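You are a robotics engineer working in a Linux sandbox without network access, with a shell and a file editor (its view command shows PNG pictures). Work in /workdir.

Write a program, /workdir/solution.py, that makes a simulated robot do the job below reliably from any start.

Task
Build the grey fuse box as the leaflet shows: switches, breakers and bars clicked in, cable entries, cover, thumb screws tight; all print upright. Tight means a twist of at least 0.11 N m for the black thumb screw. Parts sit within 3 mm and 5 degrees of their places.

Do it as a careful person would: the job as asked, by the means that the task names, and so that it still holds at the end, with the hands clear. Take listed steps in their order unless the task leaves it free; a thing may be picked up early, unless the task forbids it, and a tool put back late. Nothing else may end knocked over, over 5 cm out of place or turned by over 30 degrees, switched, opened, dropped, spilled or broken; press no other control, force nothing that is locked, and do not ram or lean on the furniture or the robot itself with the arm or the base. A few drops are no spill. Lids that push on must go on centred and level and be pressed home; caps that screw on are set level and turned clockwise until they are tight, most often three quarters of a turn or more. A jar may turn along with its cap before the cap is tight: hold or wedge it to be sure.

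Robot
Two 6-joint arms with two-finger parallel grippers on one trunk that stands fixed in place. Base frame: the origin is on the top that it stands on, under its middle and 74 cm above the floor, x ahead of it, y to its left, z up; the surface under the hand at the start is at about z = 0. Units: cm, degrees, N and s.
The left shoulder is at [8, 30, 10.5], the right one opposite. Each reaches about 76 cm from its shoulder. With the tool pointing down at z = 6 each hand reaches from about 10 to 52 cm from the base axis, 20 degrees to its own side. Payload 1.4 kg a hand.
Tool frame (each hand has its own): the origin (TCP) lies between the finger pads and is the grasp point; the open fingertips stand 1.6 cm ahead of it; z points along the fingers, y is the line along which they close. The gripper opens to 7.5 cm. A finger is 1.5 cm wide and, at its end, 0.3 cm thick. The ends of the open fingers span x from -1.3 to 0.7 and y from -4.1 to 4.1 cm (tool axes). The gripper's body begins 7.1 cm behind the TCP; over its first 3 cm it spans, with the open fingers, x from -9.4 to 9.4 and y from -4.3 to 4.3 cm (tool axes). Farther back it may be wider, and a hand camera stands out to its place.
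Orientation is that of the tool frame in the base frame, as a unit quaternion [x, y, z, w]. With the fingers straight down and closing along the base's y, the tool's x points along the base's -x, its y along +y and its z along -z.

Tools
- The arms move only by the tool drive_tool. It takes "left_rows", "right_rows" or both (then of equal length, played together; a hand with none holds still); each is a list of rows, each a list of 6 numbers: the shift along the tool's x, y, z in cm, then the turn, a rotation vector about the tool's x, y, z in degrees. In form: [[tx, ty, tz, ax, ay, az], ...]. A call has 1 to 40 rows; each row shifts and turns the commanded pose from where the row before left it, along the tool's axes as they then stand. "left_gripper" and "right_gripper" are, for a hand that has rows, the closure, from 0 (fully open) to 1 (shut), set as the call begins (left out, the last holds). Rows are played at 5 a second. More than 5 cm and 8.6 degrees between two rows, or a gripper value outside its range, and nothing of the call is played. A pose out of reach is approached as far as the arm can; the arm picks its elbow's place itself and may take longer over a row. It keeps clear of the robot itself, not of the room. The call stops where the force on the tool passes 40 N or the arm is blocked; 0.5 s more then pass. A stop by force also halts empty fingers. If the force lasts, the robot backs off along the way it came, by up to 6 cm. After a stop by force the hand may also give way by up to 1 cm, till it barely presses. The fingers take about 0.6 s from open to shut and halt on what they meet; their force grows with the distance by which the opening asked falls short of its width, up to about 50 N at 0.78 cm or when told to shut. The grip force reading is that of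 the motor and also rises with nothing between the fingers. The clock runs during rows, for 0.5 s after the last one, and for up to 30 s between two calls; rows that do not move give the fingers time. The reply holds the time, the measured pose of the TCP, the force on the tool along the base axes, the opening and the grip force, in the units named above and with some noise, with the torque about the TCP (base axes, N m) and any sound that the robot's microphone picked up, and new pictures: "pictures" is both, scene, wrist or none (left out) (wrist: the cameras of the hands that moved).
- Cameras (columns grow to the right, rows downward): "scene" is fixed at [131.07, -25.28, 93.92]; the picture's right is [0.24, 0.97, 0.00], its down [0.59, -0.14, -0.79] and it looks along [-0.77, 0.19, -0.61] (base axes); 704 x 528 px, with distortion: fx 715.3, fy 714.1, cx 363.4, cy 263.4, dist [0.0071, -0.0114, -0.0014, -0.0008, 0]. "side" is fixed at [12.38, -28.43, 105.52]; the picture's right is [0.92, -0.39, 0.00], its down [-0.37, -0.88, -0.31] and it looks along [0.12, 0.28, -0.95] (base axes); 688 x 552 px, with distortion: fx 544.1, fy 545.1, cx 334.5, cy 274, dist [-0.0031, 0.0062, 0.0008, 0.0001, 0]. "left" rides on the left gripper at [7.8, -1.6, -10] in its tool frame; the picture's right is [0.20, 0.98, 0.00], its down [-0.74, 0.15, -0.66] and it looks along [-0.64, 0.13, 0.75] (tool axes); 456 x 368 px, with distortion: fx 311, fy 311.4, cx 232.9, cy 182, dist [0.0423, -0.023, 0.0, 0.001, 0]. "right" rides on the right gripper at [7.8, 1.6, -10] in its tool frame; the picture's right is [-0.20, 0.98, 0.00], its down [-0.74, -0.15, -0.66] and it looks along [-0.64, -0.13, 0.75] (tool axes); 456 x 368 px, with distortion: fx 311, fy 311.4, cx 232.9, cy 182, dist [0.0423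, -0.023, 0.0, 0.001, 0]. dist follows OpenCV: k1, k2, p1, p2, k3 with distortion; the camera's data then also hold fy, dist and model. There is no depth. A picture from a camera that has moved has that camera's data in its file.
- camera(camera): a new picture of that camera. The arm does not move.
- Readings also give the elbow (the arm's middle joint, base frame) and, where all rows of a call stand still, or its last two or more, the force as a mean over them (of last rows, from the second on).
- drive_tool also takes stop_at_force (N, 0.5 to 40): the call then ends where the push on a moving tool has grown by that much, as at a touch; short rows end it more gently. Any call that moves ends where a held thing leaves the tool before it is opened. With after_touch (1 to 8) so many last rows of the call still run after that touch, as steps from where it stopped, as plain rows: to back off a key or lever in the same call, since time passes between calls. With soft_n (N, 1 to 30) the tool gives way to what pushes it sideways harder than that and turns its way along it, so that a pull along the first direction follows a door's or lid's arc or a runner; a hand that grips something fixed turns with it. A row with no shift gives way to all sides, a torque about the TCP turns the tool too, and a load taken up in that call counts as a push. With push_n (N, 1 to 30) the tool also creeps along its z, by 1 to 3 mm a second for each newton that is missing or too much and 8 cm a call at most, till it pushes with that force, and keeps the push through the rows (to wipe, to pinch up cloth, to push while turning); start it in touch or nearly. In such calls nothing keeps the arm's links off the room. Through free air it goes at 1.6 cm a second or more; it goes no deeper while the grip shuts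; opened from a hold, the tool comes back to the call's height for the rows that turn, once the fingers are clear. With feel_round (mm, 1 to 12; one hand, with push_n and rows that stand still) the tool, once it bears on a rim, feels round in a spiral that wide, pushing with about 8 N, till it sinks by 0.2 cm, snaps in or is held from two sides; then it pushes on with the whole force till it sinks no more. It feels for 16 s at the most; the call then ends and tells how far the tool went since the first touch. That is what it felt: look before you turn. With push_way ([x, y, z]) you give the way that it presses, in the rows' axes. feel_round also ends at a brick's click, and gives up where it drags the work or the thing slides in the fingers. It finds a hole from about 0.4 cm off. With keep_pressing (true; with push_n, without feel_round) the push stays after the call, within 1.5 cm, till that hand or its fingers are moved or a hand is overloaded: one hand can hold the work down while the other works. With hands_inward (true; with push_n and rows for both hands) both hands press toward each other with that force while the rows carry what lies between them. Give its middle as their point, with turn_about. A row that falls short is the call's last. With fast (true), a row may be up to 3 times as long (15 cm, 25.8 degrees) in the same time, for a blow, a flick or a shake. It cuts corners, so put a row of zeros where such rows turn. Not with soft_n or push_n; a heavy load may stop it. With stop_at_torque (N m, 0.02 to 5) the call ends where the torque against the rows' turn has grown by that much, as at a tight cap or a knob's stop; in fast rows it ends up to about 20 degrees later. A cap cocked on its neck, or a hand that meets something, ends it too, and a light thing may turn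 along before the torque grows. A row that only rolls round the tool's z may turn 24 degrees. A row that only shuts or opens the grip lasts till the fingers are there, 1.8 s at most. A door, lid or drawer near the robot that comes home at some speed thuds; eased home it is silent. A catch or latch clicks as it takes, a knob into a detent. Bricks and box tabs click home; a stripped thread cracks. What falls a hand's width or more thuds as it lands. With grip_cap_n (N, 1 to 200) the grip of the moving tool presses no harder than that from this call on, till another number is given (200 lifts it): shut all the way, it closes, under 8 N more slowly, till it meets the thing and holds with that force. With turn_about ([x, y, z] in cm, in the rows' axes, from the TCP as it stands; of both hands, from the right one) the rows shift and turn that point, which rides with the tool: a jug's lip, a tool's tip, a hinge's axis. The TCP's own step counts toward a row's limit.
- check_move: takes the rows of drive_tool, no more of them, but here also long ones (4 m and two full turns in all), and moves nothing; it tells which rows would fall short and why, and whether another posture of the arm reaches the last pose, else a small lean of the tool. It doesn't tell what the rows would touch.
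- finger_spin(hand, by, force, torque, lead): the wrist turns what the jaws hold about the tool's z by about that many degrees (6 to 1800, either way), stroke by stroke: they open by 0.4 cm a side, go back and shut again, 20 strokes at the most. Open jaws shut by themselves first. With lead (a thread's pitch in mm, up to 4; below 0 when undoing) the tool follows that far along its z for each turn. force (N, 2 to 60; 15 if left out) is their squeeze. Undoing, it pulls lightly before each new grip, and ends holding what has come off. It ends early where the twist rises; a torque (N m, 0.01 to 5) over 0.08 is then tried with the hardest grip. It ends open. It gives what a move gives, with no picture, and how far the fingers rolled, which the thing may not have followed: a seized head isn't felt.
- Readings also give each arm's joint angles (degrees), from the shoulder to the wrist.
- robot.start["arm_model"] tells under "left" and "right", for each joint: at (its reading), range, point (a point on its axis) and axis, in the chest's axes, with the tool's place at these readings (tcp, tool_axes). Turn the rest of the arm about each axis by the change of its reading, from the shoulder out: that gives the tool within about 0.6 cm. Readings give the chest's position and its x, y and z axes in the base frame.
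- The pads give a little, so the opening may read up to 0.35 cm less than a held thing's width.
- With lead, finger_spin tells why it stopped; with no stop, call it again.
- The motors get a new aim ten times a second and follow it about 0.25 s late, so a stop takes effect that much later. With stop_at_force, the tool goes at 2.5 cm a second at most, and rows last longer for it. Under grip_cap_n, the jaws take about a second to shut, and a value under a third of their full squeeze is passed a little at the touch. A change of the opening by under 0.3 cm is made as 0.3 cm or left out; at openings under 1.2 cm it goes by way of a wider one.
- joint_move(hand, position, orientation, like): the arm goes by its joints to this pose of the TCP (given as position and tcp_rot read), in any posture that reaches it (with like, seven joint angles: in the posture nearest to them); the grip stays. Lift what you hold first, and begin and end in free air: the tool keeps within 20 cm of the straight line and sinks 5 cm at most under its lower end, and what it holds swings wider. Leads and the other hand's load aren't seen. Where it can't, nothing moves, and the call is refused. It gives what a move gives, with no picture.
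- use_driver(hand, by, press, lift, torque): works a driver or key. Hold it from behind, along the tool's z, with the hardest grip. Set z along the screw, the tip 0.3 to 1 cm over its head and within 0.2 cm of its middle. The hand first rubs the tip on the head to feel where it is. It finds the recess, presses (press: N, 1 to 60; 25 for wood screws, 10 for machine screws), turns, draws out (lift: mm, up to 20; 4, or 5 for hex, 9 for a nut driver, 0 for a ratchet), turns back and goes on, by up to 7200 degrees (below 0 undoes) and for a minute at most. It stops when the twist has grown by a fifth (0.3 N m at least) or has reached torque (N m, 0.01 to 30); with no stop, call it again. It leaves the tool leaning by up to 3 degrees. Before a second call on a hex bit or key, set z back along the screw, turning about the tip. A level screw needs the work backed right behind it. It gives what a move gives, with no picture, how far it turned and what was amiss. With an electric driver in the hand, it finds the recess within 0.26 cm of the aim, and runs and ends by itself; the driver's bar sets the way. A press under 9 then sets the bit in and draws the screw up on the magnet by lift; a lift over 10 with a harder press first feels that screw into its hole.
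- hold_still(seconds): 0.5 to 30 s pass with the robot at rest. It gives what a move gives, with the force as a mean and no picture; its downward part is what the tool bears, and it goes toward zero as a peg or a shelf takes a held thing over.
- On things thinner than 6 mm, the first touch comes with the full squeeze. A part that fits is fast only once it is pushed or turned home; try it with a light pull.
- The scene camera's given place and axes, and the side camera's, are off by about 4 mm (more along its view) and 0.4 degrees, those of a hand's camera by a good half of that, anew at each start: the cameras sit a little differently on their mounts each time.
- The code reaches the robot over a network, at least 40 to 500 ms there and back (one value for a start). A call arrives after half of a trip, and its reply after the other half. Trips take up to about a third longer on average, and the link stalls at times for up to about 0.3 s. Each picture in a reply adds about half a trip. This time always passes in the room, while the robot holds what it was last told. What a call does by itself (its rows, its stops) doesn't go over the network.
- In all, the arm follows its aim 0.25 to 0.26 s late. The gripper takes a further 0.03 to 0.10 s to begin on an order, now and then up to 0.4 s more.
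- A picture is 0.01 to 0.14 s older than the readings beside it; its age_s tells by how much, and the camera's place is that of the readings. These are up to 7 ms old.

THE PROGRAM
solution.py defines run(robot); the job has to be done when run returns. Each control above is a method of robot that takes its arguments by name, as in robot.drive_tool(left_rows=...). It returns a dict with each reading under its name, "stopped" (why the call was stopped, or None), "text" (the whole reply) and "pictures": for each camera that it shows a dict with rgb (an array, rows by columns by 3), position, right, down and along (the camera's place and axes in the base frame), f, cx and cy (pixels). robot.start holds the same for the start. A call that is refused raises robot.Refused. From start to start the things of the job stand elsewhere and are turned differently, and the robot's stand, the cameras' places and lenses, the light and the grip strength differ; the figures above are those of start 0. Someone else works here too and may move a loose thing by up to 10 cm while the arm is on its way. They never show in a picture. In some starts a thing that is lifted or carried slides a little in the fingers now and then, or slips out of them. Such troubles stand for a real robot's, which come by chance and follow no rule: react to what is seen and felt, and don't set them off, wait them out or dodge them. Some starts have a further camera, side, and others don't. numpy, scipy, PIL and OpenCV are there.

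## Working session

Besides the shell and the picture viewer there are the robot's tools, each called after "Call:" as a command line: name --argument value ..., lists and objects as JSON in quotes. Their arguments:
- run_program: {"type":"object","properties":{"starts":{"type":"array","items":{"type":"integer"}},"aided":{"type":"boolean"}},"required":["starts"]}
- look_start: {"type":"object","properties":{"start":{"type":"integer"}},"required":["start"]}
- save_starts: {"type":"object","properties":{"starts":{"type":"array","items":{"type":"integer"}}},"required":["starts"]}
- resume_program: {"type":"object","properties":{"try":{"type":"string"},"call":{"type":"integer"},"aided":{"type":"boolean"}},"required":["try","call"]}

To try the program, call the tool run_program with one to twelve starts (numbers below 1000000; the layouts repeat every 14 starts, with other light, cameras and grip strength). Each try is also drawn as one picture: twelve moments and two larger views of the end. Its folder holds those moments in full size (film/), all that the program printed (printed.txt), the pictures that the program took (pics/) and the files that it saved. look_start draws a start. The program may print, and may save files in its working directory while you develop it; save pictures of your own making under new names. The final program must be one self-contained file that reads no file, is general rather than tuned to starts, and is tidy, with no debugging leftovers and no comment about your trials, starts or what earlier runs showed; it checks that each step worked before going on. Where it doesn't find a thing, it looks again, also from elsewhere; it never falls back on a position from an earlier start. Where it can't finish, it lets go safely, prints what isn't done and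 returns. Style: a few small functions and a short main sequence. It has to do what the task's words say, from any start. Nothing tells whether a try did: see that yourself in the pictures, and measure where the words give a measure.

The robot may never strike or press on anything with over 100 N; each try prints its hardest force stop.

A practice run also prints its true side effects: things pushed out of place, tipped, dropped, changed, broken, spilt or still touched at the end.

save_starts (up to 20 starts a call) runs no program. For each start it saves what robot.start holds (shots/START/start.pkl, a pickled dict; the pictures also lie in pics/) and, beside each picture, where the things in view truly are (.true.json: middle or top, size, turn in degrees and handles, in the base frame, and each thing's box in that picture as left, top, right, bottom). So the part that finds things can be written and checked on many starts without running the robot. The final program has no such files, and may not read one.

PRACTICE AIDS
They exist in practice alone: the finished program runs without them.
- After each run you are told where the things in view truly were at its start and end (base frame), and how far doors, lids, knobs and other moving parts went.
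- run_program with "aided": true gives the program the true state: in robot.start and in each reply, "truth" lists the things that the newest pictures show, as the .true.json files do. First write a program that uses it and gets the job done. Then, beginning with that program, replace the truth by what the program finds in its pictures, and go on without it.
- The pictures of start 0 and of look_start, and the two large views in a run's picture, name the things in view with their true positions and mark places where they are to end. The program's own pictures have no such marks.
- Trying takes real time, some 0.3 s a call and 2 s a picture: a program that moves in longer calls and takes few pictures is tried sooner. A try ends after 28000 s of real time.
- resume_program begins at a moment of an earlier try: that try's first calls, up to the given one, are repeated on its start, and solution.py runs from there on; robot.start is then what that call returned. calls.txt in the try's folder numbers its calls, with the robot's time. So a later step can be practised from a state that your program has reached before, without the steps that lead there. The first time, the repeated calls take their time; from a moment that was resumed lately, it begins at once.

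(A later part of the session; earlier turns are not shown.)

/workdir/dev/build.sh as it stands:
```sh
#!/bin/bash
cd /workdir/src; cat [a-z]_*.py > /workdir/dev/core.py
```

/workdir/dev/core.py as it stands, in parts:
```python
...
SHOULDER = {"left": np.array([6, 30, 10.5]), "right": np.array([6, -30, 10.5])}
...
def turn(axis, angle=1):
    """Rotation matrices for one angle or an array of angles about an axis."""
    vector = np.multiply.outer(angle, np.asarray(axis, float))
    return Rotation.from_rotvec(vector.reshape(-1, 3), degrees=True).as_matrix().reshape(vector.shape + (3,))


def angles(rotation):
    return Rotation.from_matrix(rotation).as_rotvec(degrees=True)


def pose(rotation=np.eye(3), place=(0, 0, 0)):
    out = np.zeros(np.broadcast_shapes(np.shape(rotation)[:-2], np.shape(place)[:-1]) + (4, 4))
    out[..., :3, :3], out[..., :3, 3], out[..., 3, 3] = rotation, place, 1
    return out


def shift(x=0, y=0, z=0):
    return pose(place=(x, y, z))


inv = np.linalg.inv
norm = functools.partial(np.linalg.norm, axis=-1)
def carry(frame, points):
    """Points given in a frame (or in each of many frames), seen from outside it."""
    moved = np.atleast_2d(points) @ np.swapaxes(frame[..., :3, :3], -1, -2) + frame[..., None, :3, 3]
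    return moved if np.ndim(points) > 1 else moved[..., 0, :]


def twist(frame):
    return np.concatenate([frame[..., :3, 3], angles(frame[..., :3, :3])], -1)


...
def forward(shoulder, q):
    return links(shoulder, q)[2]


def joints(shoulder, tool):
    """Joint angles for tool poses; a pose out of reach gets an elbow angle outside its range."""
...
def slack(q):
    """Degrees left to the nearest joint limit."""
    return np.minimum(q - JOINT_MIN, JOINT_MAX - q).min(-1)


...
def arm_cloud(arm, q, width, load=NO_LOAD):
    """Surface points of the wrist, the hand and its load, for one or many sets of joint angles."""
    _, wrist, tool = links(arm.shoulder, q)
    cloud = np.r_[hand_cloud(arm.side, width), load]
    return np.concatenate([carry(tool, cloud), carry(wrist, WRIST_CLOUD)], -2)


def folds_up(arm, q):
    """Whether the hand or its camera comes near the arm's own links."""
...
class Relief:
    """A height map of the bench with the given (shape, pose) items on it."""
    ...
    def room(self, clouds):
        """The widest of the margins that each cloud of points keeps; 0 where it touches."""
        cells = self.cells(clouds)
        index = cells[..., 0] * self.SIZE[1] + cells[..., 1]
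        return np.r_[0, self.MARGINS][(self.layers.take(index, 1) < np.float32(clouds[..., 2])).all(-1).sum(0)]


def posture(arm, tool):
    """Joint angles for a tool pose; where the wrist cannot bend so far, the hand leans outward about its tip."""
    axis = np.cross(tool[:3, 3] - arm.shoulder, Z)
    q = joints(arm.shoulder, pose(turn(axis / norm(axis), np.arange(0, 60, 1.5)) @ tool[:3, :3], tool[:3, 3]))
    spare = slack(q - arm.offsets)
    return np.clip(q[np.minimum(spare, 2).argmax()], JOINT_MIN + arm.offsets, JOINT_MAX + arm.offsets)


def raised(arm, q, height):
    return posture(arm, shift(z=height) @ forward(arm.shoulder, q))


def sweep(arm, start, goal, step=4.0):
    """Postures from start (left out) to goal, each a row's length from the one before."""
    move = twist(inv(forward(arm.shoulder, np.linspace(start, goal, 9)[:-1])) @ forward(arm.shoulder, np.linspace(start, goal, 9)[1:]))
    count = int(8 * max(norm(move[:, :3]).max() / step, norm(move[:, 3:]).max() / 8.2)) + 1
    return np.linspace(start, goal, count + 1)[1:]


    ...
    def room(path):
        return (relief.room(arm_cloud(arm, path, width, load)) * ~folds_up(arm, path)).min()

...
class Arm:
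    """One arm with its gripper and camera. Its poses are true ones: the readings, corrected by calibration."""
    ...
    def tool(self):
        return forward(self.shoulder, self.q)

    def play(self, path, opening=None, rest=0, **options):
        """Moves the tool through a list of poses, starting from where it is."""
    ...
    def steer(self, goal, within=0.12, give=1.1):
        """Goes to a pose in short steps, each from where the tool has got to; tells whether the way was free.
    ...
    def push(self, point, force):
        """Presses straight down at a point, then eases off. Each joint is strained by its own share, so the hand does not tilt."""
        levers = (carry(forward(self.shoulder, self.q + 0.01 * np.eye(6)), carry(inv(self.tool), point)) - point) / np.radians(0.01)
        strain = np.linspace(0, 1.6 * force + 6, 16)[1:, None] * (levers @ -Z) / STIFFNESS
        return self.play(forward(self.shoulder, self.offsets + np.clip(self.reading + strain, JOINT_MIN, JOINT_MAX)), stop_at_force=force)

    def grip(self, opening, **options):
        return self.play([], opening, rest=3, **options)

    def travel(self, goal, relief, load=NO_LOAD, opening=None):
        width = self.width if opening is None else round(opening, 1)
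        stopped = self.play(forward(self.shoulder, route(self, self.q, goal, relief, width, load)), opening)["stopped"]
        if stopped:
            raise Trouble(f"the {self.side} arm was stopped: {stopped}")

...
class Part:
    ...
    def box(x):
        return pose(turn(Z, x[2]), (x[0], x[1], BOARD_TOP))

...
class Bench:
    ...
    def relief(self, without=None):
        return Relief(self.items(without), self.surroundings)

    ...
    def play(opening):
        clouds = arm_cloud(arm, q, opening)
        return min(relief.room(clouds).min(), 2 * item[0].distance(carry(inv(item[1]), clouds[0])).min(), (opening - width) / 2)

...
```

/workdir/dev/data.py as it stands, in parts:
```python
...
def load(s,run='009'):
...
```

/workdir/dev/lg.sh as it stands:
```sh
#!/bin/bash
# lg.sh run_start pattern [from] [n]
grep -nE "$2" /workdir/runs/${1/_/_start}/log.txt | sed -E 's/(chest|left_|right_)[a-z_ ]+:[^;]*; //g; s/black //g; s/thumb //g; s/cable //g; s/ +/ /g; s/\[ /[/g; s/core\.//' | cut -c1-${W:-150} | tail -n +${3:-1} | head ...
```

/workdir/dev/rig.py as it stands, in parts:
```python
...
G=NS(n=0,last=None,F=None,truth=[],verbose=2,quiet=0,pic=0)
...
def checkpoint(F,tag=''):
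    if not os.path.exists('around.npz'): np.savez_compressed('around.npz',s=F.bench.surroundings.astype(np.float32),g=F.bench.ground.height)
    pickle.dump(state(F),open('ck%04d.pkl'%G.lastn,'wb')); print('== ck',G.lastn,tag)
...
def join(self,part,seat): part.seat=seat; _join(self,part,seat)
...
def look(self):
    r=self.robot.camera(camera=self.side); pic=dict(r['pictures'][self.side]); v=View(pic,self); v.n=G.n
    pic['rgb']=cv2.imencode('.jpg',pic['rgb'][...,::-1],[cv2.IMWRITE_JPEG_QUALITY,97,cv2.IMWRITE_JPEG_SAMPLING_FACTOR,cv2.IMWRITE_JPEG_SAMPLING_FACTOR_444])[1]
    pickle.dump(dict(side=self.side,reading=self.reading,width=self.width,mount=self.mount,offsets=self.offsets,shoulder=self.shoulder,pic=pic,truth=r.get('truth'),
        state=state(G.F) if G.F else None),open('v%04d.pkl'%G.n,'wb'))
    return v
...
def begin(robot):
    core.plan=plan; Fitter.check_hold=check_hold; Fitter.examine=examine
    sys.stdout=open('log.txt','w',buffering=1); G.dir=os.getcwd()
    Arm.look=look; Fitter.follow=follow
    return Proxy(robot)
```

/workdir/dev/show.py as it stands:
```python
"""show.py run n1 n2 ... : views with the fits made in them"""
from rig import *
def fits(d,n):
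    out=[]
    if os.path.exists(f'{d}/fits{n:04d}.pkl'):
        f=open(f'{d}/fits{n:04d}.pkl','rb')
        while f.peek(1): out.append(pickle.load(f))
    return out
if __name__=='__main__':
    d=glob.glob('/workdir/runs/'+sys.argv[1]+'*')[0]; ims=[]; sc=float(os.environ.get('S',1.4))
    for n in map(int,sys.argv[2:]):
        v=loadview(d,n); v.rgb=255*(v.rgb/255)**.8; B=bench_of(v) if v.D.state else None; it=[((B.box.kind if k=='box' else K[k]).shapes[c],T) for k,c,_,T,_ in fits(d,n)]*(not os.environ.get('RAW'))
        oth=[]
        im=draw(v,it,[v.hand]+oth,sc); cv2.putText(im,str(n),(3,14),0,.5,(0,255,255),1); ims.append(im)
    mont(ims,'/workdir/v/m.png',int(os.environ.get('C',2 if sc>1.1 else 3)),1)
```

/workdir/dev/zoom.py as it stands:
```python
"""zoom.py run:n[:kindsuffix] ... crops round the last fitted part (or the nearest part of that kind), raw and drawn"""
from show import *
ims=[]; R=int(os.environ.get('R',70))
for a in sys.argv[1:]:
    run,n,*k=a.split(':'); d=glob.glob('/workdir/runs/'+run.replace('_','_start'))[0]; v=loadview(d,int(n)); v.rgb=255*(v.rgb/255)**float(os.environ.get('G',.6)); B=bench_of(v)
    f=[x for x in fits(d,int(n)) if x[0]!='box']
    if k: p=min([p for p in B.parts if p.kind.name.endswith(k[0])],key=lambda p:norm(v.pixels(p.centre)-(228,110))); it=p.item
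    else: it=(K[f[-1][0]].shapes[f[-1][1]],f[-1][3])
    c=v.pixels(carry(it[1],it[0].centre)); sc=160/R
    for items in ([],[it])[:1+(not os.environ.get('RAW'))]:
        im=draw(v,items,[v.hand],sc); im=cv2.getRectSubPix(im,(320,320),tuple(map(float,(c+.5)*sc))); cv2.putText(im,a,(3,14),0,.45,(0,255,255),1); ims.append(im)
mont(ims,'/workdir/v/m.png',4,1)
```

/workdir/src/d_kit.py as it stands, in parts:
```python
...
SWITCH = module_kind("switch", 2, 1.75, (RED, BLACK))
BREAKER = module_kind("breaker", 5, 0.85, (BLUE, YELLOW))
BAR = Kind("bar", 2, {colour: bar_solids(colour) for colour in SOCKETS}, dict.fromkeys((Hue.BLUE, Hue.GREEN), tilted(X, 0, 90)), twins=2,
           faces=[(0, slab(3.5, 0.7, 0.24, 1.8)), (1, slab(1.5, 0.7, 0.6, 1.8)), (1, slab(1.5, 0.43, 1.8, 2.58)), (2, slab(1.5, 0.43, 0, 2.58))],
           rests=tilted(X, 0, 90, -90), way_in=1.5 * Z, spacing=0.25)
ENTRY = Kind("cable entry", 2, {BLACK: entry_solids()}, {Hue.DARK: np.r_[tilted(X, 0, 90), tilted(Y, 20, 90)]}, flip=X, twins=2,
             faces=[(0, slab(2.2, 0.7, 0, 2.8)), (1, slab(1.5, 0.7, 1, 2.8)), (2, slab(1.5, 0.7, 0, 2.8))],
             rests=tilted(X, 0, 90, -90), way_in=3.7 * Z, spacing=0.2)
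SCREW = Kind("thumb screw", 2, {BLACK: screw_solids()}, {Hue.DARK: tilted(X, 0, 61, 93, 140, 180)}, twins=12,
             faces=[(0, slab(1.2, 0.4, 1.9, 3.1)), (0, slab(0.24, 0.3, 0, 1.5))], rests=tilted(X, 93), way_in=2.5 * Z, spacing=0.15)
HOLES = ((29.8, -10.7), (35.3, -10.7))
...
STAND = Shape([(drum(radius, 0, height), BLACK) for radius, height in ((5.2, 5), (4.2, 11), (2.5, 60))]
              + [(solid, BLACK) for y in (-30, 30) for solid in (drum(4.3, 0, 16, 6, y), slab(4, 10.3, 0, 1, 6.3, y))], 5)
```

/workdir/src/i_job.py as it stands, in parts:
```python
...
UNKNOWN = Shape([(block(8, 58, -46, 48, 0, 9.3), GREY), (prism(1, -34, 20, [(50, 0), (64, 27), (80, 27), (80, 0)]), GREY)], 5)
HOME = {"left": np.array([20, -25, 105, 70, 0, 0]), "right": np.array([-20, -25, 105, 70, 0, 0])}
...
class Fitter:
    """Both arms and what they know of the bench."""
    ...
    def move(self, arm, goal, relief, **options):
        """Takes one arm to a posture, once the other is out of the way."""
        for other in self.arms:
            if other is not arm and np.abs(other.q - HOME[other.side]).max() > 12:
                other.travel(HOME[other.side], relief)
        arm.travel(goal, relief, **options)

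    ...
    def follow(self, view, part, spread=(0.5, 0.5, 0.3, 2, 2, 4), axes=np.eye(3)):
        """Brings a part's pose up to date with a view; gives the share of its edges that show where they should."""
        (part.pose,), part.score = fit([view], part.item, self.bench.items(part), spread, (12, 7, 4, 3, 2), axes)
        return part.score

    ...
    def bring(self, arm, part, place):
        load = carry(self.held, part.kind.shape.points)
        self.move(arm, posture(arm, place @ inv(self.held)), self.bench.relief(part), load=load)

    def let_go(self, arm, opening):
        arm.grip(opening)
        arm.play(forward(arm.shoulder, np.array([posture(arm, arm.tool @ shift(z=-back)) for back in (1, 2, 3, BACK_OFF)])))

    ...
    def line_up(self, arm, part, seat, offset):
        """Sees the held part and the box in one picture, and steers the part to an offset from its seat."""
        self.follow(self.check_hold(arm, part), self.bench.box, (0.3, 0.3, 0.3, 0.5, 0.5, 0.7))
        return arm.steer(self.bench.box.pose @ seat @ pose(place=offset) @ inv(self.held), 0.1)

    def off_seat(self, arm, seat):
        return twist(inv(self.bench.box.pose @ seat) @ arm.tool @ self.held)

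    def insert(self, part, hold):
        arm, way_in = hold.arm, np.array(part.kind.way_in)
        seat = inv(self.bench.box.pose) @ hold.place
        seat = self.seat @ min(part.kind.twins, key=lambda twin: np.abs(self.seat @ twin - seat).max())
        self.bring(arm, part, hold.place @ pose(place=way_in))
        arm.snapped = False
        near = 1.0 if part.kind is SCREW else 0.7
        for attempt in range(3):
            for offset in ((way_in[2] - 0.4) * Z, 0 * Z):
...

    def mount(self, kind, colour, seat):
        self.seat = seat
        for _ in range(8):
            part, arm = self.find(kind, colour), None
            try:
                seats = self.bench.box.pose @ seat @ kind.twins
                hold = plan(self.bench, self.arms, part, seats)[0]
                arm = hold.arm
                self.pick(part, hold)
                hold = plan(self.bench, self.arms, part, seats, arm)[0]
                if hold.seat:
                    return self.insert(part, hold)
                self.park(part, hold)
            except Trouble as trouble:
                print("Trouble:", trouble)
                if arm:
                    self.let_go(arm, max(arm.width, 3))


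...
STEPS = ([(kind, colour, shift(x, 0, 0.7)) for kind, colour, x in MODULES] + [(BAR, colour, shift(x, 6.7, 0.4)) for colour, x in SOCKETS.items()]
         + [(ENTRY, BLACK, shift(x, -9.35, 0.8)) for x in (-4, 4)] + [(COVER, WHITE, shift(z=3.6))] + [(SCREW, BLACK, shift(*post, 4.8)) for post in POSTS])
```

```bash
cd /workdir; python3 - <<'E'
p='src/i_job.py'; s=open(p).read()
a=s.index("    def insert(self, part, hold):"); b=s.index("    def mount(self")
s=s[:a]+'''    def slip_in(self, arm, seat, side):
        """Gets a cable entry past the narrow cut-out: one corner first, sideways till it touches, then level."""
        corner = shift(1.74 * side)
        steps = [(-0.3, 3.3, 10), (-0.3, 2.3, 10), (-0.05, 2.3, 10), (0.2, 2.3, 10), (0.2, 2.1, 5), (0.15, 1.8, 1), (0.1, 1.4, 0)]
        path = [self.bench.box.pose @ seat @ shift(x * side, 0, z) @ corner @ pose(turn(Y, tilt * side)) @ inv(corner) @ inv(self.held) for x, z, tilt in steps]
        arm.steer(path[0], 0.1)
        arm.steer(path[1], 0.1, 0.6)
        arm.play(path[2:])

    def insert(self, part, hold):
        arm, way_in = hold.arm, np.array(part.kind.way_in)
        seat = inv(self.bench.box.pose) @ hold.place
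        seat = self.seat @ min(part.kind.twins, key=lambda twin: np.abs(self.seat @ twin - seat).max())
        self.bring(arm, part, hold.place @ pose(place=way_in))
        arm.snapped = False
        for attempt in range(4):
            self.line_up(arm, part, seat, (way_in[2] - 0.4) * Z)
            if part.kind is ENTRY:
                self.slip_in(arm, seat, (-1) ** attempt)
                print("   slipped in", self.off_seat(arm, seat))
            self.line_up(arm, part, seat, 0 * Z)
            print("   lowered", self.off_seat(arm, seat))
            if self.off_seat(arm, seat)[2] < (0.3 if part.kind is SCREW else 0.7) or attempt == 3:
                break
            arm.steer(shift(z=0.6) @ arm.tool)
        for force in (14, 24, 34)[:3 if part.kind in (SWITCH, BREAKER, BAR) else 0 if part.kind is SCREW else 1]:
            if not arm.snapped:
                arm.push((arm.tool @ self.held)[:3, 3], force)
        print("   after press", arm.snapped, self.off_seat(arm, seat))
        part.pose = arm.tool @ self.held
        self.let_go(arm, hold.opening)
        view = arm.look()
        self.follow(view, part)
        self.follow(view, self.bench.box, (0.3, 0.3, 0.3, 0.5, 0.5, 0.7))
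        print("   seen", twist(inv(self.bench.box.pose @ seat) @ part.pose))
        if part.kind is not SCREW:
            self.bench.join(part, seat)
        return part

'''+s[b:]
s=s.replace("shift(*post, 4.8)","shift(*post, 5.35)")
open(p,'w').write(s)
E
sed -i 's/rests=tilted(X, 93), way_in=2.5 \* Z/rests=tilted(X, 93), way_in=2 * Z/' src/d_kit.py
cat > dev/exp4.py <<'E'
from rig import *
def spin(F,part,robot):
    B=F.bench; relief=B.relief(part); spins=np.arange(0,-720,-8.0)
    def circle(): return pose(turn(Z,spins)@turn(X,180),carry(B.box.pose@F.seat,2.95*Z))
    best=[]
    for arm in F.arms:
        tools=circle(); q=np.array([posture(arm,t) for t in tools]); lean=norm(twist(inv(tools)@forward(arm.shoulder,q))[:,3:])
        ok=(lean<3.1)&(slack(q-arm.offsets)>1)&(relief.room(arm_cloud(arm,q,3.6))>0.1)&~folds_up(arm,q)
        print(arm.side,''.join(str(int(l/1.4)) if o else '.' for o,l in zip(ok[:45],lean)))
        run=[np.argmin(np.r_[ok[i:i+26],False]) for i in range(45)]
        i=int(np.argmax(run)); best.append((run[i],arm.side,arm,i))
    n,_,arm,i=max(best,key=lambda b:b[:2])
    F.move(arm,posture(arm,shift(z=4)@circle()[i]),B.relief(),opening=3.8)
    def see():
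        v=arm.look(); F.follow(v,B.box,(0.3,0.3,0.3,0.5,0.5,0.7)); F.follow(v,part)
        print('   screw off seat',twist(inv(B.box.pose@F.seat)@part.pose)[:3],'tilt %.1f'%np.degrees(np.arccos(part.pose[2,2])))
    def tq(r): return np.array(r[arm.side+'_torque'])
    def arc(): return forward(arm.shoulder,np.array([posture(arm,t) for t in circle()[i:i+n]]))
    see(); arm.steer(shift(z=2)@arc()[0])
    checkpoint(F,'spin')
    for k in range(22):
        if k%2==0: see()
        path=arc(); arm.steer(path[0]); arm.grip(0,grip_cap_n=10); w=arm.width; t0=tq(arm.reply); a0=arm.tool
        r=arm.play(path[1:],stop_at_torque=0.12); went=angles(a0[:3,:3].T@arm.tool[:3,:3])[2]%360
        print('   stroke',k,'w',w,arm.width,'went %.0f'%went,'tq',t0[2],tq(r)[2],'F',arm.force,'grip',r[arm.side+'_finger_force'],r['stopped'])
        if r['stopped']:
            for cap in (10,20,35,200):
                arm.grip(0,grip_cap_n=cap)
                for j in range(3):
                    a0=arm.tool; r=arm.play([arm.tool@pose(turn(Z,1.5))],rest=3)
                    print('   stall cap',cap,'went %.2f'%angles(a0[:3,:3].T@arm.tool[:3,:3])[2],'tq',tq(r),'w',arm.width,'grip',r[arm.side+'_finger_force'])
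                see()
            break
        arm.grip(3.8); arm.play(path[::-1][1:])
    B.join(part,F.seat); arm.grip(3.8,grip_cap_n=200); F.let_go(arm,3.8)
def probe(robot):
    arms=[Arm(robot,s) for s in SHOULDER]; relief=Relief([(UNKNOWN,pose()),(STAND,pose())]); rng=np.random.default_rng(0); out=[]
    for arm in arms:
        arm.play(forward(arm.shoulder,sweep(arm,arm.q,raised(arm,arm.q,6)))); arm.travel(HOME[arm.side],relief)
    bare=Relief([(STAND,pose())]); t0=time.time()
    while len(out)<1500 and time.time()-t0<700:
        arm=arms[len(out)%2]; c=[arm.shoulder,arm.shoulder,np.zeros(3)][rng.integers(3)]; r=rng.uniform(5,22); a=rng.uniform(-100,100)
        T=pose(turn(Z,rng.uniform(0,360))@turn(Y,180-rng.uniform(0,55))@turn(Z,rng.uniform(0,360)),np.r_[c[:2]+r*turn(Z,a)[:2,0],rng.uniform(1.5,5 if rng.random()<.6 else 22)])
        q=joints(arm.shoulder,T)
        if slack(q)<3 or folds_up(arm,q) or bare.room(arm_cloud(arm,q,3.0))==0: continue
        path=[arm.read]+list(forward(arm.shoulder,np.linspace(arm.q,q,7)[1:]))
        try: rep=robot.check_move(**{arm.side+'_rows':[twist(inv(a)@b).tolist() for a,b in zip(path,path[1:])]})
        except Exception as e: rep={'text':'EXC '+str(e)}
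        out.append((arm.side,arm.q,q,rep['text']))
    pickle.dump(out,open('probe.pkl','wb'))
def run(robot):
    robot=begin(robot)
    if os.getcwd().endswith('210'): return probe(robot)
    F=G.F=Fitter(robot)
    for step in STEPS[9:13+os.getcwd().endswith(('211','219'))]:
        try:
            p=F.mount(*step)
            if p and p.kind is SCREW: spin(F,p,robot)
        except Exception: traceback.print_exc(limit=-3,file=sys.stdout)
E
bash dev/build.sh; dev/py -c "import exp4"
```

```text
(no output)
```

Call:
run_program --starts '[210,211,216,219]' --aided true

```text
start 210: the program ran to its end; ended at 204 s after 1504 calls; force stops 0; side effects: none; picture: runs/017_start210/film.png
truly, at the start (base frame, cm): black cable entry middle [23.1, 1.9, 2.6], turned -69.0 degrees; black cable entry middle [15.4, -36.7, 1.4], turned -146.0 degrees; white fuse box cover middle [39.5, -26.0, 3.3], turned -90.0 degrees; red main switch middle [41.5, 23.6, 5.0], turned -90.0 degrees; black trip switch middle [51.7, 19.1, 2.6], turned 0.0 degrees; blue circuit breaker middle [28.5, 15.6, 5.0], turned -90.0 degrees; blue circuit breaker middle [28.5, 25.2, 5.0], turned -90.0 degrees; blue circuit breaker middle [28.5, 30.0, 5.0], turned -90.0 degrees; yellow circuit breaker middle [28.5, 20.4, 5.0], turned -90.0 degrees; yellow circuit breaker middle [28.5, 34.8, 5.0], turned -90.0 degrees; blue neutral bar middle [41.5, 29.6, 2.5], turned 0.0 degrees; green earth bar middle [41.0, 36.2, 1.9], turned -169.0 degrees; black thumb screw middle [6.9, 2.1, 1.3], turned 126.0 degrees; grey fuse box middle [36.0, 0.0, 4.2], turned -90.0 degrees; fuse box kit board middle [36.0, 0.0, 1.5], turned -90.0 degrees; fuse box leaflet middle [70.3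, -3.2, 13.3], turned -99.0 degrees
truly, at the end (base frame, cm): black cable entry middle [23.1, 1.9, 2.6], turned -69.0 degrees; black cable entry middle [15.4, -36.7, 1.4], turned -146.0 degrees; white fuse box cover middle [39.5, -26.0, 3.3], turned -90.0 degrees; red main switch middle [41.5, 23.6, 5.0], turned -90.0 degrees; black trip switch middle [51.7, 19.1, 2.6], turned 0.0 degrees; blue circuit breaker middle [28.5, 15.6, 5.0], turned -90.0 degrees; blue circuit breaker middle [28.5, 25.2, 5.0], turned -90.0 degrees; blue circuit breaker middle [28.5, 30.0, 5.0], turned -90.0 degrees; yellow circuit breaker middle [28.5, 20.4, 5.0], turned -90.0 degrees; yellow circuit breaker middle [28.5, 34.8, 5.0], turned -90.0 degrees; blue neutral bar middle [41.5, 29.6, 2.5], turned 0.0 degrees; green earth bar middle [41.0, 36.2, 1.9], turned -169.0 degrees; black thumb screw middle [6.9, 2.1, 1.3], turned 126.0 degrees; black thumb screw middle [20.3, -18.5, 1.9], turned -6.0 degrees; grey fuse box middle [36.0, 0.0, 4.2], turned -90.0 degrees; fuse box kit board middle [36.0, 0.0, 1.5], turned -90.0 degrees

start 211: the program ran to its end; ended at 465 s after 311 calls; force stops 0; side effects: none; picture: runs/017_start211/film.png
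truly, at the start (base frame, cm): black cable entry middle [22.5, -6.0, 2.6], turned -13.0 degrees; black cable entry middle [16.6, -5.3, 1.4], turned 131.0 degrees; white fuse box cover middle [39.5, -26.0, 3.3], turned -90.0 degrees; red main switch middle [41.5, 23.6, 5.0], turned -90.0 degrees; black trip switch middle [41.5, 16.6, 5.0], turned -90.0 degrees; blue circuit breaker middle [28.5, 15.6, 5.0], turned -90.0 degrees; blue circuit breaker middle [28.5, 25.2, 5.0], turned -90.0 degrees; blue circuit breaker middle [28.5, 30.0, 5.0], turned -90.0 degrees; yellow circuit breaker middle [28.5, 20.4, 5.0], turned -90.0 degrees; yellow circuit breaker middle [28.5, 34.8, 5.0], turned -90.0 degrees; blue neutral bar middle [49.7, 24.1, 1.9], turned -125.0 degrees; green earth bar middle [49.9, 33.3, 1.9], turned 3.0 degrees; black thumb screw middle [13.6, -12.1, 1.3], turned 14.0 degrees; black thumb screw middle [20.5, -24.2, 1.9], turned 28.0 degrees; grey fuse box middle [36.0, 0.0, 4.2], turned -90.0 degrees; fuse box kit board middle [36.0, 0.0, 1.5], turned -90.0 degrees
truly, at the end (base frame, cm): black cable entry middle [26.7, 4.0, 3.4], turned -90.0 degrees; black cable entry middle [26.6, -4.0, 3.4], turned 90.0 degrees; white fuse box cover middle [36.0, 0.0, 6.9], turned -90.0 degrees; red main switch middle [41.5, 23.6, 5.0], turned -90.0 degrees; black trip switch middle [41.5, 16.6, 5.0], turned -90.0 degrees; blue circuit breaker middle [28.5, 15.6, 5.0], turned -90.0 degrees; blue circuit breaker middle [28.5, 25.2, 5.0], turned -90.0 degrees; blue circuit breaker middle [28.5, 30.0, 5.0], turned -90.0 degrees; yellow circuit breaker middle [28.5, 20.4, 5.0], turned -90.0 degrees; yellow circuit breaker middle [28.5, 34.8, 5.0], turned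 -90.0 degrees; blue neutral bar middle [49.7, 24.1, 1.9], turned -125.0 degrees; green earth bar middle [49.9, 33.3, 1.9], turned 3.0 degrees; black thumb screw middle [13.6, -12.1, 1.3], turned 14.0 degrees; black thumb screw middle [20.5, -24.2, 1.9], turned 28.0 degrees; fuse box kit board middle [36.0, 0.0, 1.5], turned -90.0 degrees; grey fuse box middle [36.0, 0.0, 4.2], turned -90.0 degrees

start 216: the program ran to its end; ended at 743 s after 398 calls; force stops 0; side effects: none; picture: runs/017_start216/film.png
truly, at the start (base frame, cm): black cable entry middle [17.9, 0.9, 1.4], turned 109.0 degrees; black cable entry middle [22.5, -13.9, 2.6], turned 157.0 degrees; white fuse box cover middle [41.9, -28.6, 3.3], turned -176.0 degrees; red main switch middle [41.5, 23.6, 5.0], turned -90.0 degrees; black trip switch middle [41.5, 16.6, 5.0], turned -90.0 degrees; blue circuit breaker middle [28.5, 15.6, 5.0], turned -90.0 degrees; blue circuit breaker middle [28.5, 25.2, 5.0], turned -90.0 degrees; blue circuit breaker middle [28.5, 30.0, 5.0], turned -90.0 degrees; yellow circuit breaker middle [28.5, 20.4, 5.0], turned -90.0 degrees; yellow circuit breaker middle [28.5, 34.8, 5.0], turned -90.0 degrees; blue neutral bar middle [38.8, 30.0, 1.9], turned 28.0 degrees; green earth bar middle [46.8, 35.9, 1.9], turned 133.0 degrees; black thumb screw middle [17.9, -33.2, 0.9], turned 168.0 degrees; black thumb screw middle [16.8, -14.4, 1.3], turned 152.0 degrees; grey fuse box middle [36.0, 0.0, 4.2], turned -90.0 degrees; fuse box kit board middle [36.0, 0.0, 1.5], turned -90.0 degrees
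truly, at the end (base frame, cm): black cable entry middle [26.6, 3.9, 3.4], turned 90.0 degrees; black cable entry middle [26.6, -4.1, 3.4], turned -90.0 degrees; white fuse box cover middle [36.0, -0.1, 6.9], turned -90.0 degrees; red main switch middle [41.5, 23.6, 5.0], turned -90.0 degrees; black trip switch middle [41.5, 16.6, 5.0], turned -90.0 degrees; blue circuit breaker middle [28.5, 15.6, 5.0], turned -90.0 degrees; blue circuit breaker middle [28.5, 25.2, 5.0], turned -90.0 degrees; blue circuit breaker middle [28.5, 30.0, 5.0], turned -90.0 degrees; yellow circuit breaker middle [28.5, 20.4, 5.0], turned -90.0 degrees; yellow circuit breaker middle [28.5, 34.8, 5.0], turned -90.0 degrees; blue neutral bar middle [38.8, 30.0, 1.9], turned 28.0 degrees; green earth bar middle [46.8, 35.9, 1.9], turned 133.0 degrees; black thumb screw middle [17.9, -33.2, 0.9], turned 168.0 degrees; black thumb screw middle [33.7, 10.2, 9.0], turned -142.0 degrees; grey fuse box middle [35.9, 0.0, 4.2], turned -90.0 degrees; fuse box kit board middle [36.0, 0.0, 1.5], turned -90.0 degrees

start 219: the program ran to its end; ended at 650 s after 390 calls; force stops 0; side effects: none; picture: runs/017_start219/film.png
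truly, at the start (base frame, cm): black cable entry middle [18.9, -6.6, 1.4], turned -5.0 degrees; black cable entry middle [17.2, -28.9, 1.4], turned 144.0 degrees; white fuse box cover middle [39.5, -21.0, 3.3], turned -90.0 degrees; red main switch middle [51.9, 27.5, 2.5], turned 0.0 degrees; black trip switch middle [51.3, 16.9, 2.7], turned 0.0 degrees; blue circuit breaker middle [28.5, 20.6, 5.0], turned -90.0 degrees; blue circuit breaker middle [28.5, 30.2, 5.0], turned -90.0 degrees; blue circuit breaker middle [28.5, 35.0, 5.0], turned -90.0 degrees; yellow circuit breaker middle [28.5, 25.4, 5.0], turned -90.0 degrees; yellow circuit breaker middle [28.5, 39.8, 5.0], turned -90.0 degrees; blue neutral bar middle [45.3, 35.1, 1.9], turned -24.0 degrees; green earth bar middle [36.4, 40.6, 1.9], turned -106.0 degrees; black thumb screw middle [20.0, -8.8, 1.3], turned 42.0 degrees; black thumb screw middle [25.7, -16.0, 2.5], turned -117.0 degrees; grey fuse box middle [36.0, 5.0, 4.2], turned -90.0 degrees; fuse box kit board middle [36.0, 5.0, 1.5], turned -90.0 degrees
truly, at the end (base frame, cm): black cable entry middle [26.8, 9.1, 3.4], turned -91.0 degrees; black cable entry middle [26.7, 1.1, 3.4], turned -91.0 degrees; white fuse box cover middle [36.2, 4.9, 6.9], turned -91.0 degrees; red main switch middle [52.0, 27.5, 2.5], turned 0.0 degrees; black trip switch middle [51.4, 16.9, 2.6], turned 0.0 degrees; blue circuit breaker middle [28.5, 20.6, 5.0], turned -90.0 degrees; blue circuit breaker middle [28.5, 30.2, 5.0], turned -90.0 degrees; blue circuit breaker middle [28.5, 35.0, 5.0], turned -90.0 degrees; yellow circuit breaker middle [28.5, 25.4, 5.0], turned -90.0 degrees; yellow circuit breaker middle [28.5, 39.8, 5.0], turned -90.0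 degrees; blue neutral bar middle [45.4, 35.1, 1.9], turned -24.0 degrees; green earth bar middle [36.4, 40.6, 1.9], turned -106.0 degrees; black thumb screw middle [25.2, -19.0, 2.5], turned -132.0 degrees; black thumb screw middle [29.3, 14.6, 7.5], turned 158.0 degrees; fuse box kit board middle [36.0, 5.0, 1.5], turned -90.0 degrees; grey fuse box middle [36.2, 5.0, 4.2], turned -91.0 degrees
```

```bash
cd /workdir; for s in 211 216 219; do dev/lg.sh 017_$s "slipped in|lowered|seen" 1 6 | cut -c1-60 | tr '\n' ' '; echo; done; W=170 dev/lg.sh 017_219 "stroke|stall|screw off|^left|^right|crack|heard" 1 60 | sed 's/stopped in row/row/' | cut -c1-135
```

```text
58: slipped in [0.07 0.04 2.57 1.09 -0.21 0.06] 64: lowered [-0.03 0.07 2.67 0.98 -0.29 0.14] 81: slipped in [0.09 0. 1.3 -0.26 -0.62 -0.44] 87: lowered [0.04 -0.01 -0.01 0.08 0.12 0.11] 94: seen [0.03 0.06 -0.11 -0.11 -0.2 0.01] 126: slipped in [0.15 0.01 1.12 0.08 0.67 -0.02] 
63: slipped in [0.22 0.09 1.52 0.16 0.05 -0.06] 70: lowered [0.05 0.01 -0.02 -0.07 -0.2 -0.27] 77: seen [0.04 0. -0.16 -0.04 -0.38 -0.17] 109: slipped in [0.12 -0.03 1.17 -0.22 0.65 0.04] 117: lowered [0.05 -0.06 -0.04 -0.04 -0.26 -0.09] 124: seen [0.14 -0.08 -0.19 0.14 -0.51 -0.19] 
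62: slipped in [0.12 0.03 1.19 -0.08 0.33 -0.02] 68: lowered [0.05 0.01 0.03 0.21 -0.13 0.06] 75: seen [0.02 -0.04 -0.14 0.03 -0.33 0.46] 124: slipped in [0.14 -0.02 1.03 -0.49 0.22 -0.12] 130: lowered [0.06 -0. 0. -0.05 -0.11 0.18] 137: seen [0.04 0.07 -0.16 0.29 -0.56 0.14] 
217:left ............0000000000000000000000000000000..
218:right .............................................
223: screw off seat [0.28 -0.13 -0.26] tilt 0.7
232: screw off seat [0.26 -0.23 -0.41] tilt 0.6
241: stroke 0 w 2.4 2.4 went 199 tq 0.03 0.1 F [2.9 -4.5 2.4] grip 12.1 None
248: stroke 1 w 2.4 2.4 went 200 tq -0.03 0.11 F [1.7 -2. 3.5] grip 11.7 None
253: screw off seat [0.31 -0.24 -0.35] tilt 0.7
257: stroke 2 w 2.4 2.4 went 200 tq 0.0 0.07 F [2.2 -4. 2.7] grip 6.5 None
263: stroke 3 w 2.4 2.4 went 200 tq -0.04 0.09 F [1.6 -2.6 3. ] grip 12.2 None
268: screw off seat [0.33 -0.25 -0.39] tilt 0.6
272: stroke 4 w 2.4 2.4 went 200 tq -0.01 0.11 F [-2.1 -0.3 0.3] grip 12.1 None
280: stroke 5 w 2.3 2.3 went 199 tq 0.01 0.11 F [2.3 -0.2 1.6] grip 11.9 None
285: screw off seat [0.43 -0.26 -0.55] tilt 0.6
289: stroke 6 w 2.3 2.3 went 199 tq -0.08 0.08 F [0.6 -3.2 2.3] grip 14.6 None
295: stroke 7 w 2.3 2.3 went 200 tq -0.04 0.06 F [2.7 -1.9 2.8] grip 6.4 None
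300: screw off seat [0.51 -0.31 -0.51] tilt 0.5
304: stroke 8 w 2.3 2.3 went 200 tq 0.02 0.05 F [2.7 -2.1 1.7] grip 13.9 None
310: stroke 9 w 2.3 2.3 went 200 tq -0.04 0.08 F [3. -3.3 0.7] grip 13.8 None
315: screw off seat [0.52 -0.29 -0.45] tilt 0.5
320: stroke 10 w 2.3 2.3 went 175 tq -0.04 -0.11 F [-0.3 1.5 -0.2] grip 13.8 row 23 (left hand): the torque grew by the amount asked; t
323: stall cap 10 went 0.16 tq [-0.01 0.03 0.08] w 2.3 grip 14.6
325: stall cap 10 went 0.65 tq [-0.04 -0.11 0.1 ] w 2.3 grip 13.8
327: stall cap 10 went 1.13 tq [-0.03 -0.02 0.11] w 2.3 grip 14.3
330: screw off seat [0.58 -0.33 -0.46] tilt 0.5
333: stall cap 20 went 1.46 tq [-0.04 -0.19 0.16] w 2.3 grip 18.1
335: stall cap 20 went 1.54 tq [-0.03 -0.1 0.17] w 2.3 grip 18.2
337: stall cap 20 went 1.22 tq [-0.01 0.04 0.23] w 2.3 grip 18.7
340: screw off seat [0.55 -0.24 -0.42] tilt 0.5
343: stall cap 35 went 1.30 tq [-0.03 -0.22 0.14] w 2.3 grip 34.5
345: stall cap 35 went 1.14 tq [-0.06 -0.3 0.14] w 2.3 grip 33.8
347: stall cap 35 went 1.63 tq [-0.11 0.12 0.21] w 2.3 grip 35.0
350: screw off seat [0.39 -0.14 -0.23] tilt 0.5
353: stall cap 200 went 1.06 tq [-0.13 -0.33 0.17] w 2.3 grip 58.7
355: stall cap 200 went 1.22 tq [-0.08 -0.39 0.19] w 2.3 grip 59.0
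357: stall cap 200 went 1.47 tq [-0.12 -0.4 0.18] w 2.3 grip 58.2
360: screw off seat [0.27 -0.2 -0.05] tilt 0.5
```

```bash
cd /workdir; sed -n '300,362p' runs/017_start219/log.txt | grep "fit" | sed -E 's/.*TRUE//' | tr '\n' ';'; echo; for s in 211 216 219; do echo == $s; W=135 dev/lg.sh 017_$s "plan screw|plan black thumb|Trouble:|Error|examined.*screw|seen|lowered|ck.*spin" 9 22; done
```

```text
 grey fuse [36.1, 5.0, 4.2] y-91 t0; black thu [29.2, 14.6, 7.6] y-17 t0; grey fuse [36.2, 5.0, 4.2] y-91 t0; black thu [29.3, 14.6, 7.5] y170 t0; grey fuse [36.2, 5.0, 4.2] y-91 t0; black thu [29.3, 14.6, 7.5] y166 t0; grey fuse [36.2, 5.0, 4.2] y-91 t0; black thu [29.3, 14.6, 7.5] y162 t0; grey fuse [36.2, 5.0, 4.2] y-91 t0; black thu [29.3, 14.6, 7.5] y158 t0;
== 211
185: plan screw c19 r w2.4 (20,-24 t142) T13 p0.2 | r w2.4 (18,-7 t93) T37 p0.4 | l w2.4 (18,-7 t93) T43 p0.4 | l w2.4 (29,10 t0) T50 p
193:Trouble: the screw has moved
199: examined v190 screw 0.47 [20.16 -24.39 2.22] moved [0.04 -0.33 -0.13] t140 TRUE thu [20.5, -24.2, 1.9] y28 t137
200: plan screw c19 r w2.4 (20,-24 t140) T11 p0.2 | r w2.4 (18,-7 t93) T37 p0.4 | l w2.4 (18,-7 t93) T43 p0.4 | l w2.4 (29,10 t0) T50 p
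203:Trouble: the screw has moved
209: examined v198 screw 0.48 [20.15 -24.36 2.18] moved [-0.05 -0.19 -0.06] t139 TRUE thu [20.5, -24.2, 1.9] y28 t137
210: plan screw c19 r w2.4 (20,-24 t139) T10 p0.2 | r w2.4 (18,-7 t93) T37 p0.4 | l w2.4 (18,-7 t93) T43 p0.4 | l w2.4 (29,10 t0) T50 p
213:Trouble: the screw has moved
219: examined v206 screw 0.46 [20.15 -24.39 2.14] moved [-0.05 -0.2 -0.05] t139 TRUE thu [20.5, -24.2, 1.9] y28 t137
220: plan screw c19 r w2.4 (20,-24 t139) T10 p0.2 | r w2.4 (18,-7 t93) T37 p0.4 | l w2.4 (18,-7 t93) T43 p0.4 | l w2.4 (29,10 t0) T50 p
223:Trouble: the screw has moved
229: examined v214 screw 0.47 [20.15 -24.39 2.14] moved [-0. -0.16 0.01] t140 TRUE thu [20.5, -24.2, 1.9] y28 t137
230: plan screw c19 r w2.4 (20,-24 t140) T11 p0.2 | r w2.4 (18,-7 t93) T37 p0.4 | l w2.4 (18,-7 t93) T43 p0.4 | l w2.4 (29,10 t0) T50 p
233:Trouble: the screw has moved
239: examined v222 screw 0.42 [20.21 -24.4 2.15] moved [-0.04 -0.22 -0.01] t139 TRUE thu [20.5, -24.2, 1.9] y28 t137
240: plan screw c19 r w2.4 (20,-24 t139) T10 p0.2 | r w2.4 (18,-7 t93) T37 p0.4 | l w2.4 (18,-7 t93) T43 p0.4 | l w2.4 (29,10 t0) T50 p
243:Trouble: the screw has moved
249: examined v230 screw 0.47 [20.16 -24.39 2.12] moved [-0.06 -0.18 -0.03] t139 TRUE thu [20.5, -24.2, 1.9] y28 t137
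250: plan screw c19 r w2.4 (20,-24 t139) T10 p0.2 | r w2.4 (18,-7 t93) T37 p0.4 | l w2.4 (18,-7 t93) T43 p0.4 | l w2.4 (29,10 t0) T50 p
253:Trouble: the screw has moved
259: examined v238 screw 0.47 [20.17 -24.37 2.14] moved [-0.08 -0.21 -0.01] t139 TRUE thu [20.5, -24.2, 1.9] y28 t137
260: plan screw c19 r w2.4 (20,-24 t139) T10 p0.2 | r w2.4 (18,-7 t93) T37 p0.4 | l w2.4 (18,-7 t93) T43 p0.4 | l w2.4 (29,10 t0) T50 p
== 216
183: plan screw c13 r w2.6 (44,-32 t93) T3 p0.6 | r w2.4 (44,-32 t93) T43 p0.4 | r w2.4 (30,10 t0) T50 p0.6
198: examined v193 screw 0.41 [44.53 -32.59 2.16] moved [0.13 -0.11 -0.11] t93 TRUE thu [44.2, -32.5, 2.5] y145 t93
199: plan screw c12 r w2.4 (45,-33 t93) T33 p0.4 | r w2.4 (30,10 t0) T60 p0.4
214: plan screw c9 r w2.6 (30,10 t0) T60 p0.2
226: lowered [0.28 -0.24 0.31 -0.61 -0.76 0.1 ]
244: lowered [0.12 -0.34 1.15 -1.4 -0.68 -0.21]
260: lowered [0.16 -0.32 1. -1.18 -0.77 -0.25]
273: lowered [0.41 -0.14 0.97 -0.88 -1.42 0.04]
279: seen [0.28 -0.06 0.88 -1.05 -1.52 0.11]
291:== ck 264 spin
== 219
194: plan screw c7 r w2.6 (29,15 t0) T49 p0.6
210: lowered [0.06 0.05 -0.22 -0.34 0.1 0.31]
216: seen [0.1 -0.08 -0.25 -0.28 0.01 -0.49]
229:== ck 230 spin
370: examined v330 screw 0.29 [20.02 -8.91 1.32] moved [-0.05 0.06 0.02] t94 TRUE thu [19.9, -8.9, 1.3] y40 t93
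374: examined v334 screw 0.51 [20.12 -8.87 1.26] moved [-0.07 0.02 0.17] t93 TRUE thu [19.9, -8.9, 1.3] y40 t93
375: plan screw c17 r w0.5 (20,-9 t93) T7 p0.6 | r w0.5 (25,-19 t93) T7 p0.6 | r w2.4 (25,-19 t93) T43 p0.4 | r w2.4 (43,-5 t1) T51 p0.
389: plan screw c13 r w0.6 (25,-19 t93) T5 p0.6 | r w2.4 (25,-19 t93) T43 p0.4 | r w2.4 (43,-5 t1) T51 p0.6
406: examined v366 screw 0.00 [25.32 -19.28 2.08] moved [-0.03 -0.13 -0.04] t95 TRUE thu [25.2, -19.0, 2.5] y-132 t93
412: examined v374 screw 0.28 [25.13 -19.21 2.37] moved [-0.35 0.12 -0.01] t99 TRUE thu [25.2, -19.0, 2.5] y-132 t93
418: examined v382 screw 0.34 [24.95 -19.16 2.68] moved [-0.18 0.02 0.09] t91 TRUE thu [25.2, -19.0, 2.5] y-132 t93
424: examined v390 screw 0.36 [24.93 -19.17 2.67] moved [-0.21 0.11 0.08] t90 TRUE thu [25.2, -19.0, 2.5] y-132 t93
433:Trouble: no screw is to be found
```

```bash
cd /workdir; cat > /tmp/t.py <<'E'
from rig import *
from collections import Counter
D=pickle.load(open('/workdir/runs/017_start210/probe.pkl','rb'))
print(Counter(re.sub(r'[\d.]+','N',t)[:170] for *_,t in D).most_common(8))
E
dev/py /tmp/t.py
```

```text
[('every row is in reach', 1191), ("left hand would fall short: row N (row N: the arm would meet the robot's body; short by N cm and N degrees; no clear posture reaches the last pose from here; it does with", 78), ("right hand would fall short: row N (row N: the arm would meet the robot's body; short by N cm and N degrees; no clear posture reaches the last pose from here; it does wit", 66), ("right hand would fall short: row N (row N: the arm would meet the robot's body; short by N cm and N degrees; no clear posture reaches the last pose from here)", 58), ("left hand would fall short: row N (row N: the arm would meet the robot's body; short by N cm and N degrees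; no clear posture reaches the last pose from here)", 44), ("right hand would fall short: row N, N (row N: the arm would meet the robot's body; short by N cm and N degrees; no clear posture reaches the last pose from here)", 15), ("left hand would fall short: row N, N (row N: the arm would meet the robot's body; short by N cm and N degrees; no clear posture reaches the last pose from here)", 14), ("right hand would fall short: row N, N (row N: the arm would meet the robot's body; short by N cm and N degrees; no clear posture reaches the last pose from here; it does ", 8)]
```

```bash
cd /workdir; dev/lg.sh 017_211 "fit black thumb" 1 3; dev/lg.sh 017_216 "fit black thumb" 7 8;  R=55 dev/py dev/zoom.py 017_211:198:screw 017_211:200 017_219:366:screw 017_219:364:screw 017_216:193:screw 017_216:214
```

```text
187: v179 fit screw 0.32 at [20.15 -24.18 2.35] moved [-0.12 0.08 0.02] [0.1 -0.1 0.2] TRUE thu [20.5, -24.2, 1.9] y28 t137
192: v184 fit screw 0.21 at [20.12 -24.07 2.34] moved [-0.03 0.11 -0. ] [-0.1 0. -0.4] TRUE thu [20.5, -24.2, 1.9] y28 t137
202: v192 fit screw 0.29 at [20.19 -24.16 2.24] moved [0.03 0.23 0.02] [-0. -0.1 -0.5] TRUE thu [20.5, -24.2, 1.9] y28 t137
213: v207 fit screw 0.62 at [44.05 -32.06 4.75] moved [0.01 0.01 0.29] [-0.3 0.2 0.1] TRUE thu [44.0, -32.4, 4.9] y148 t93
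216: v209 fit screw 0.61 at [29.99 9.58 10.8 ] moved [0.37 0.17 0.04] [-0.3 0.4 0. ] TRUE thu [28.8, 9.3, 10.3] y-32 t2
219: v211 fit screw 0.62 at [29.97 9.48 10.09] moved [-0.03 -0.03 -0.01] [-0.1 0.1 0. ] TRUE thu [28.7, 9.2, 9.6] y-32 t2
231: v221 fit screw 0.64 at [30.35 10. 9.64] moved [0.36 0.17 0.06] [-1.1 1.3 0. ] TRUE thu [28.9, 9.5, 9.1] y-32 t1
238: v227 fit screw 0.65 at [29.63 9.49 10.07] moved [-0.08 -0.05 -0.01] [0.1 -0.4 -0. ] TRUE thu [28.3, 9.0, 9.6] y-32 t2
248: v235 fit screw 0.63 at [29.95 9.99 10.39] moved [-0.01 -0. -0. ] [-0.2 0.1 -0. ] TRUE thu [28.5, 9.5, 9.8] y-33 t2
254: v240 fit screw 0.64 at [29.81 9.55 10.07] moved [-0.03 -0.02 -0. ] [-0. -0.1 -0. ] TRUE thu [28.3, 9.2, 9.5] y-32 t1
263: v247 fit screw 0.66 at [30.14 9.76 10.26] moved [0.04 0.02 0.02] [0.1 -0.4 -0. ] TRUE thu [28.6, 9.4, 9.7] y-32 t2Traceback (most recent call last):
  File "/workdir/dev/zoom.py", line 7, in <module>
    if k: p=min([p for p in B.parts if p.kind.name.endswith(k[0])],key=lambda p:norm(v.pixels(p.centre)-(228,110))); it=p.item
            ~~~^^^^^^^^^^^^^^^^^^^^^^^^^^^^^^^^^^^^^^^^^^^^^^^^^^^^^^^^^^^^^^^^^^^^^^^^^^^^^^^^^^^^^^^^^^^^^^^^^^^^
ValueError: min() iterable argument is empty
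```

```bash
cd /workdir
R=55 dev/py dev/zoom.py 017_211:198:screw 017_211:200 017_219:366:screw 017_216:221; cp v/m.png v/m1.png; S=0.9 dev/py dev/show.py 017_start216 221 ; dev/py -c "
import cv2,numpy as np
a=cv2.imread('/workdir/v/m1.png'); b=cv2.imread('/workdir/v/m.png')[:331,:410]; a=cv2.resize(a,None,fx=.75,fy=.75); c=np.zeros((a.shape[0],410,3),np.uint8); c[:331]=b; cv2.imwrite('/workdir/v/m.png',np.hstack([a,c]))"
```

```text
Traceback (most recent call last):
  File "/workdir/dev/zoom.py", line 7, in <module>
    if k: p=min([p for p in B.parts if p.kind.name.endswith(k[0])],key=lambda p:norm(v.pixels(p.centre)-(228,110))); it=p.item
            ~~~^^^^^^^^^^^^^^^^^^^^^^^^^^^^^^^^^^^^^^^^^^^^^^^^^^^^^^^^^^^^^^^^^^^^^^^^^^^^^^^^^^^^^^^^^^^^^^^^^^^^
ValueError: min() iterable argument is empty
```

View /workdir/v/m.png

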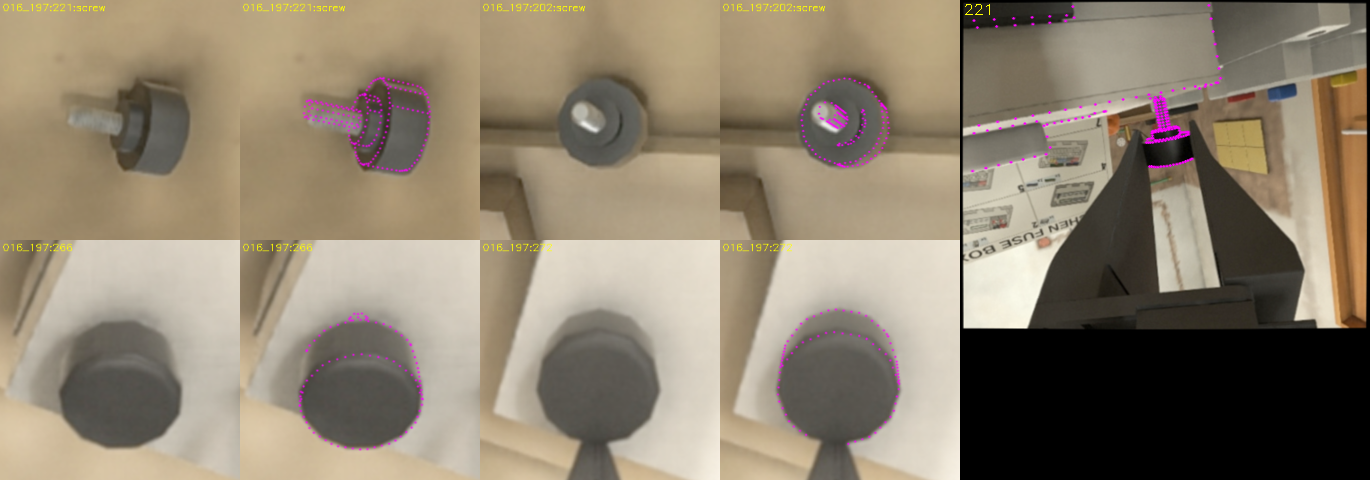

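```bash
cd /workdir; ls runs/017_start219/v036* | xargs -n1 basename | tr '\n' ' '; G=0.8 R=50 dev/py dev/zoom.py 017_211:198:screw 017_211:200 017_219:360:screw 017_219:362:screw
```

```text
v0360.pkl v0362.pkl v0364.pkl v0366.pkl v0368.pkl 
```

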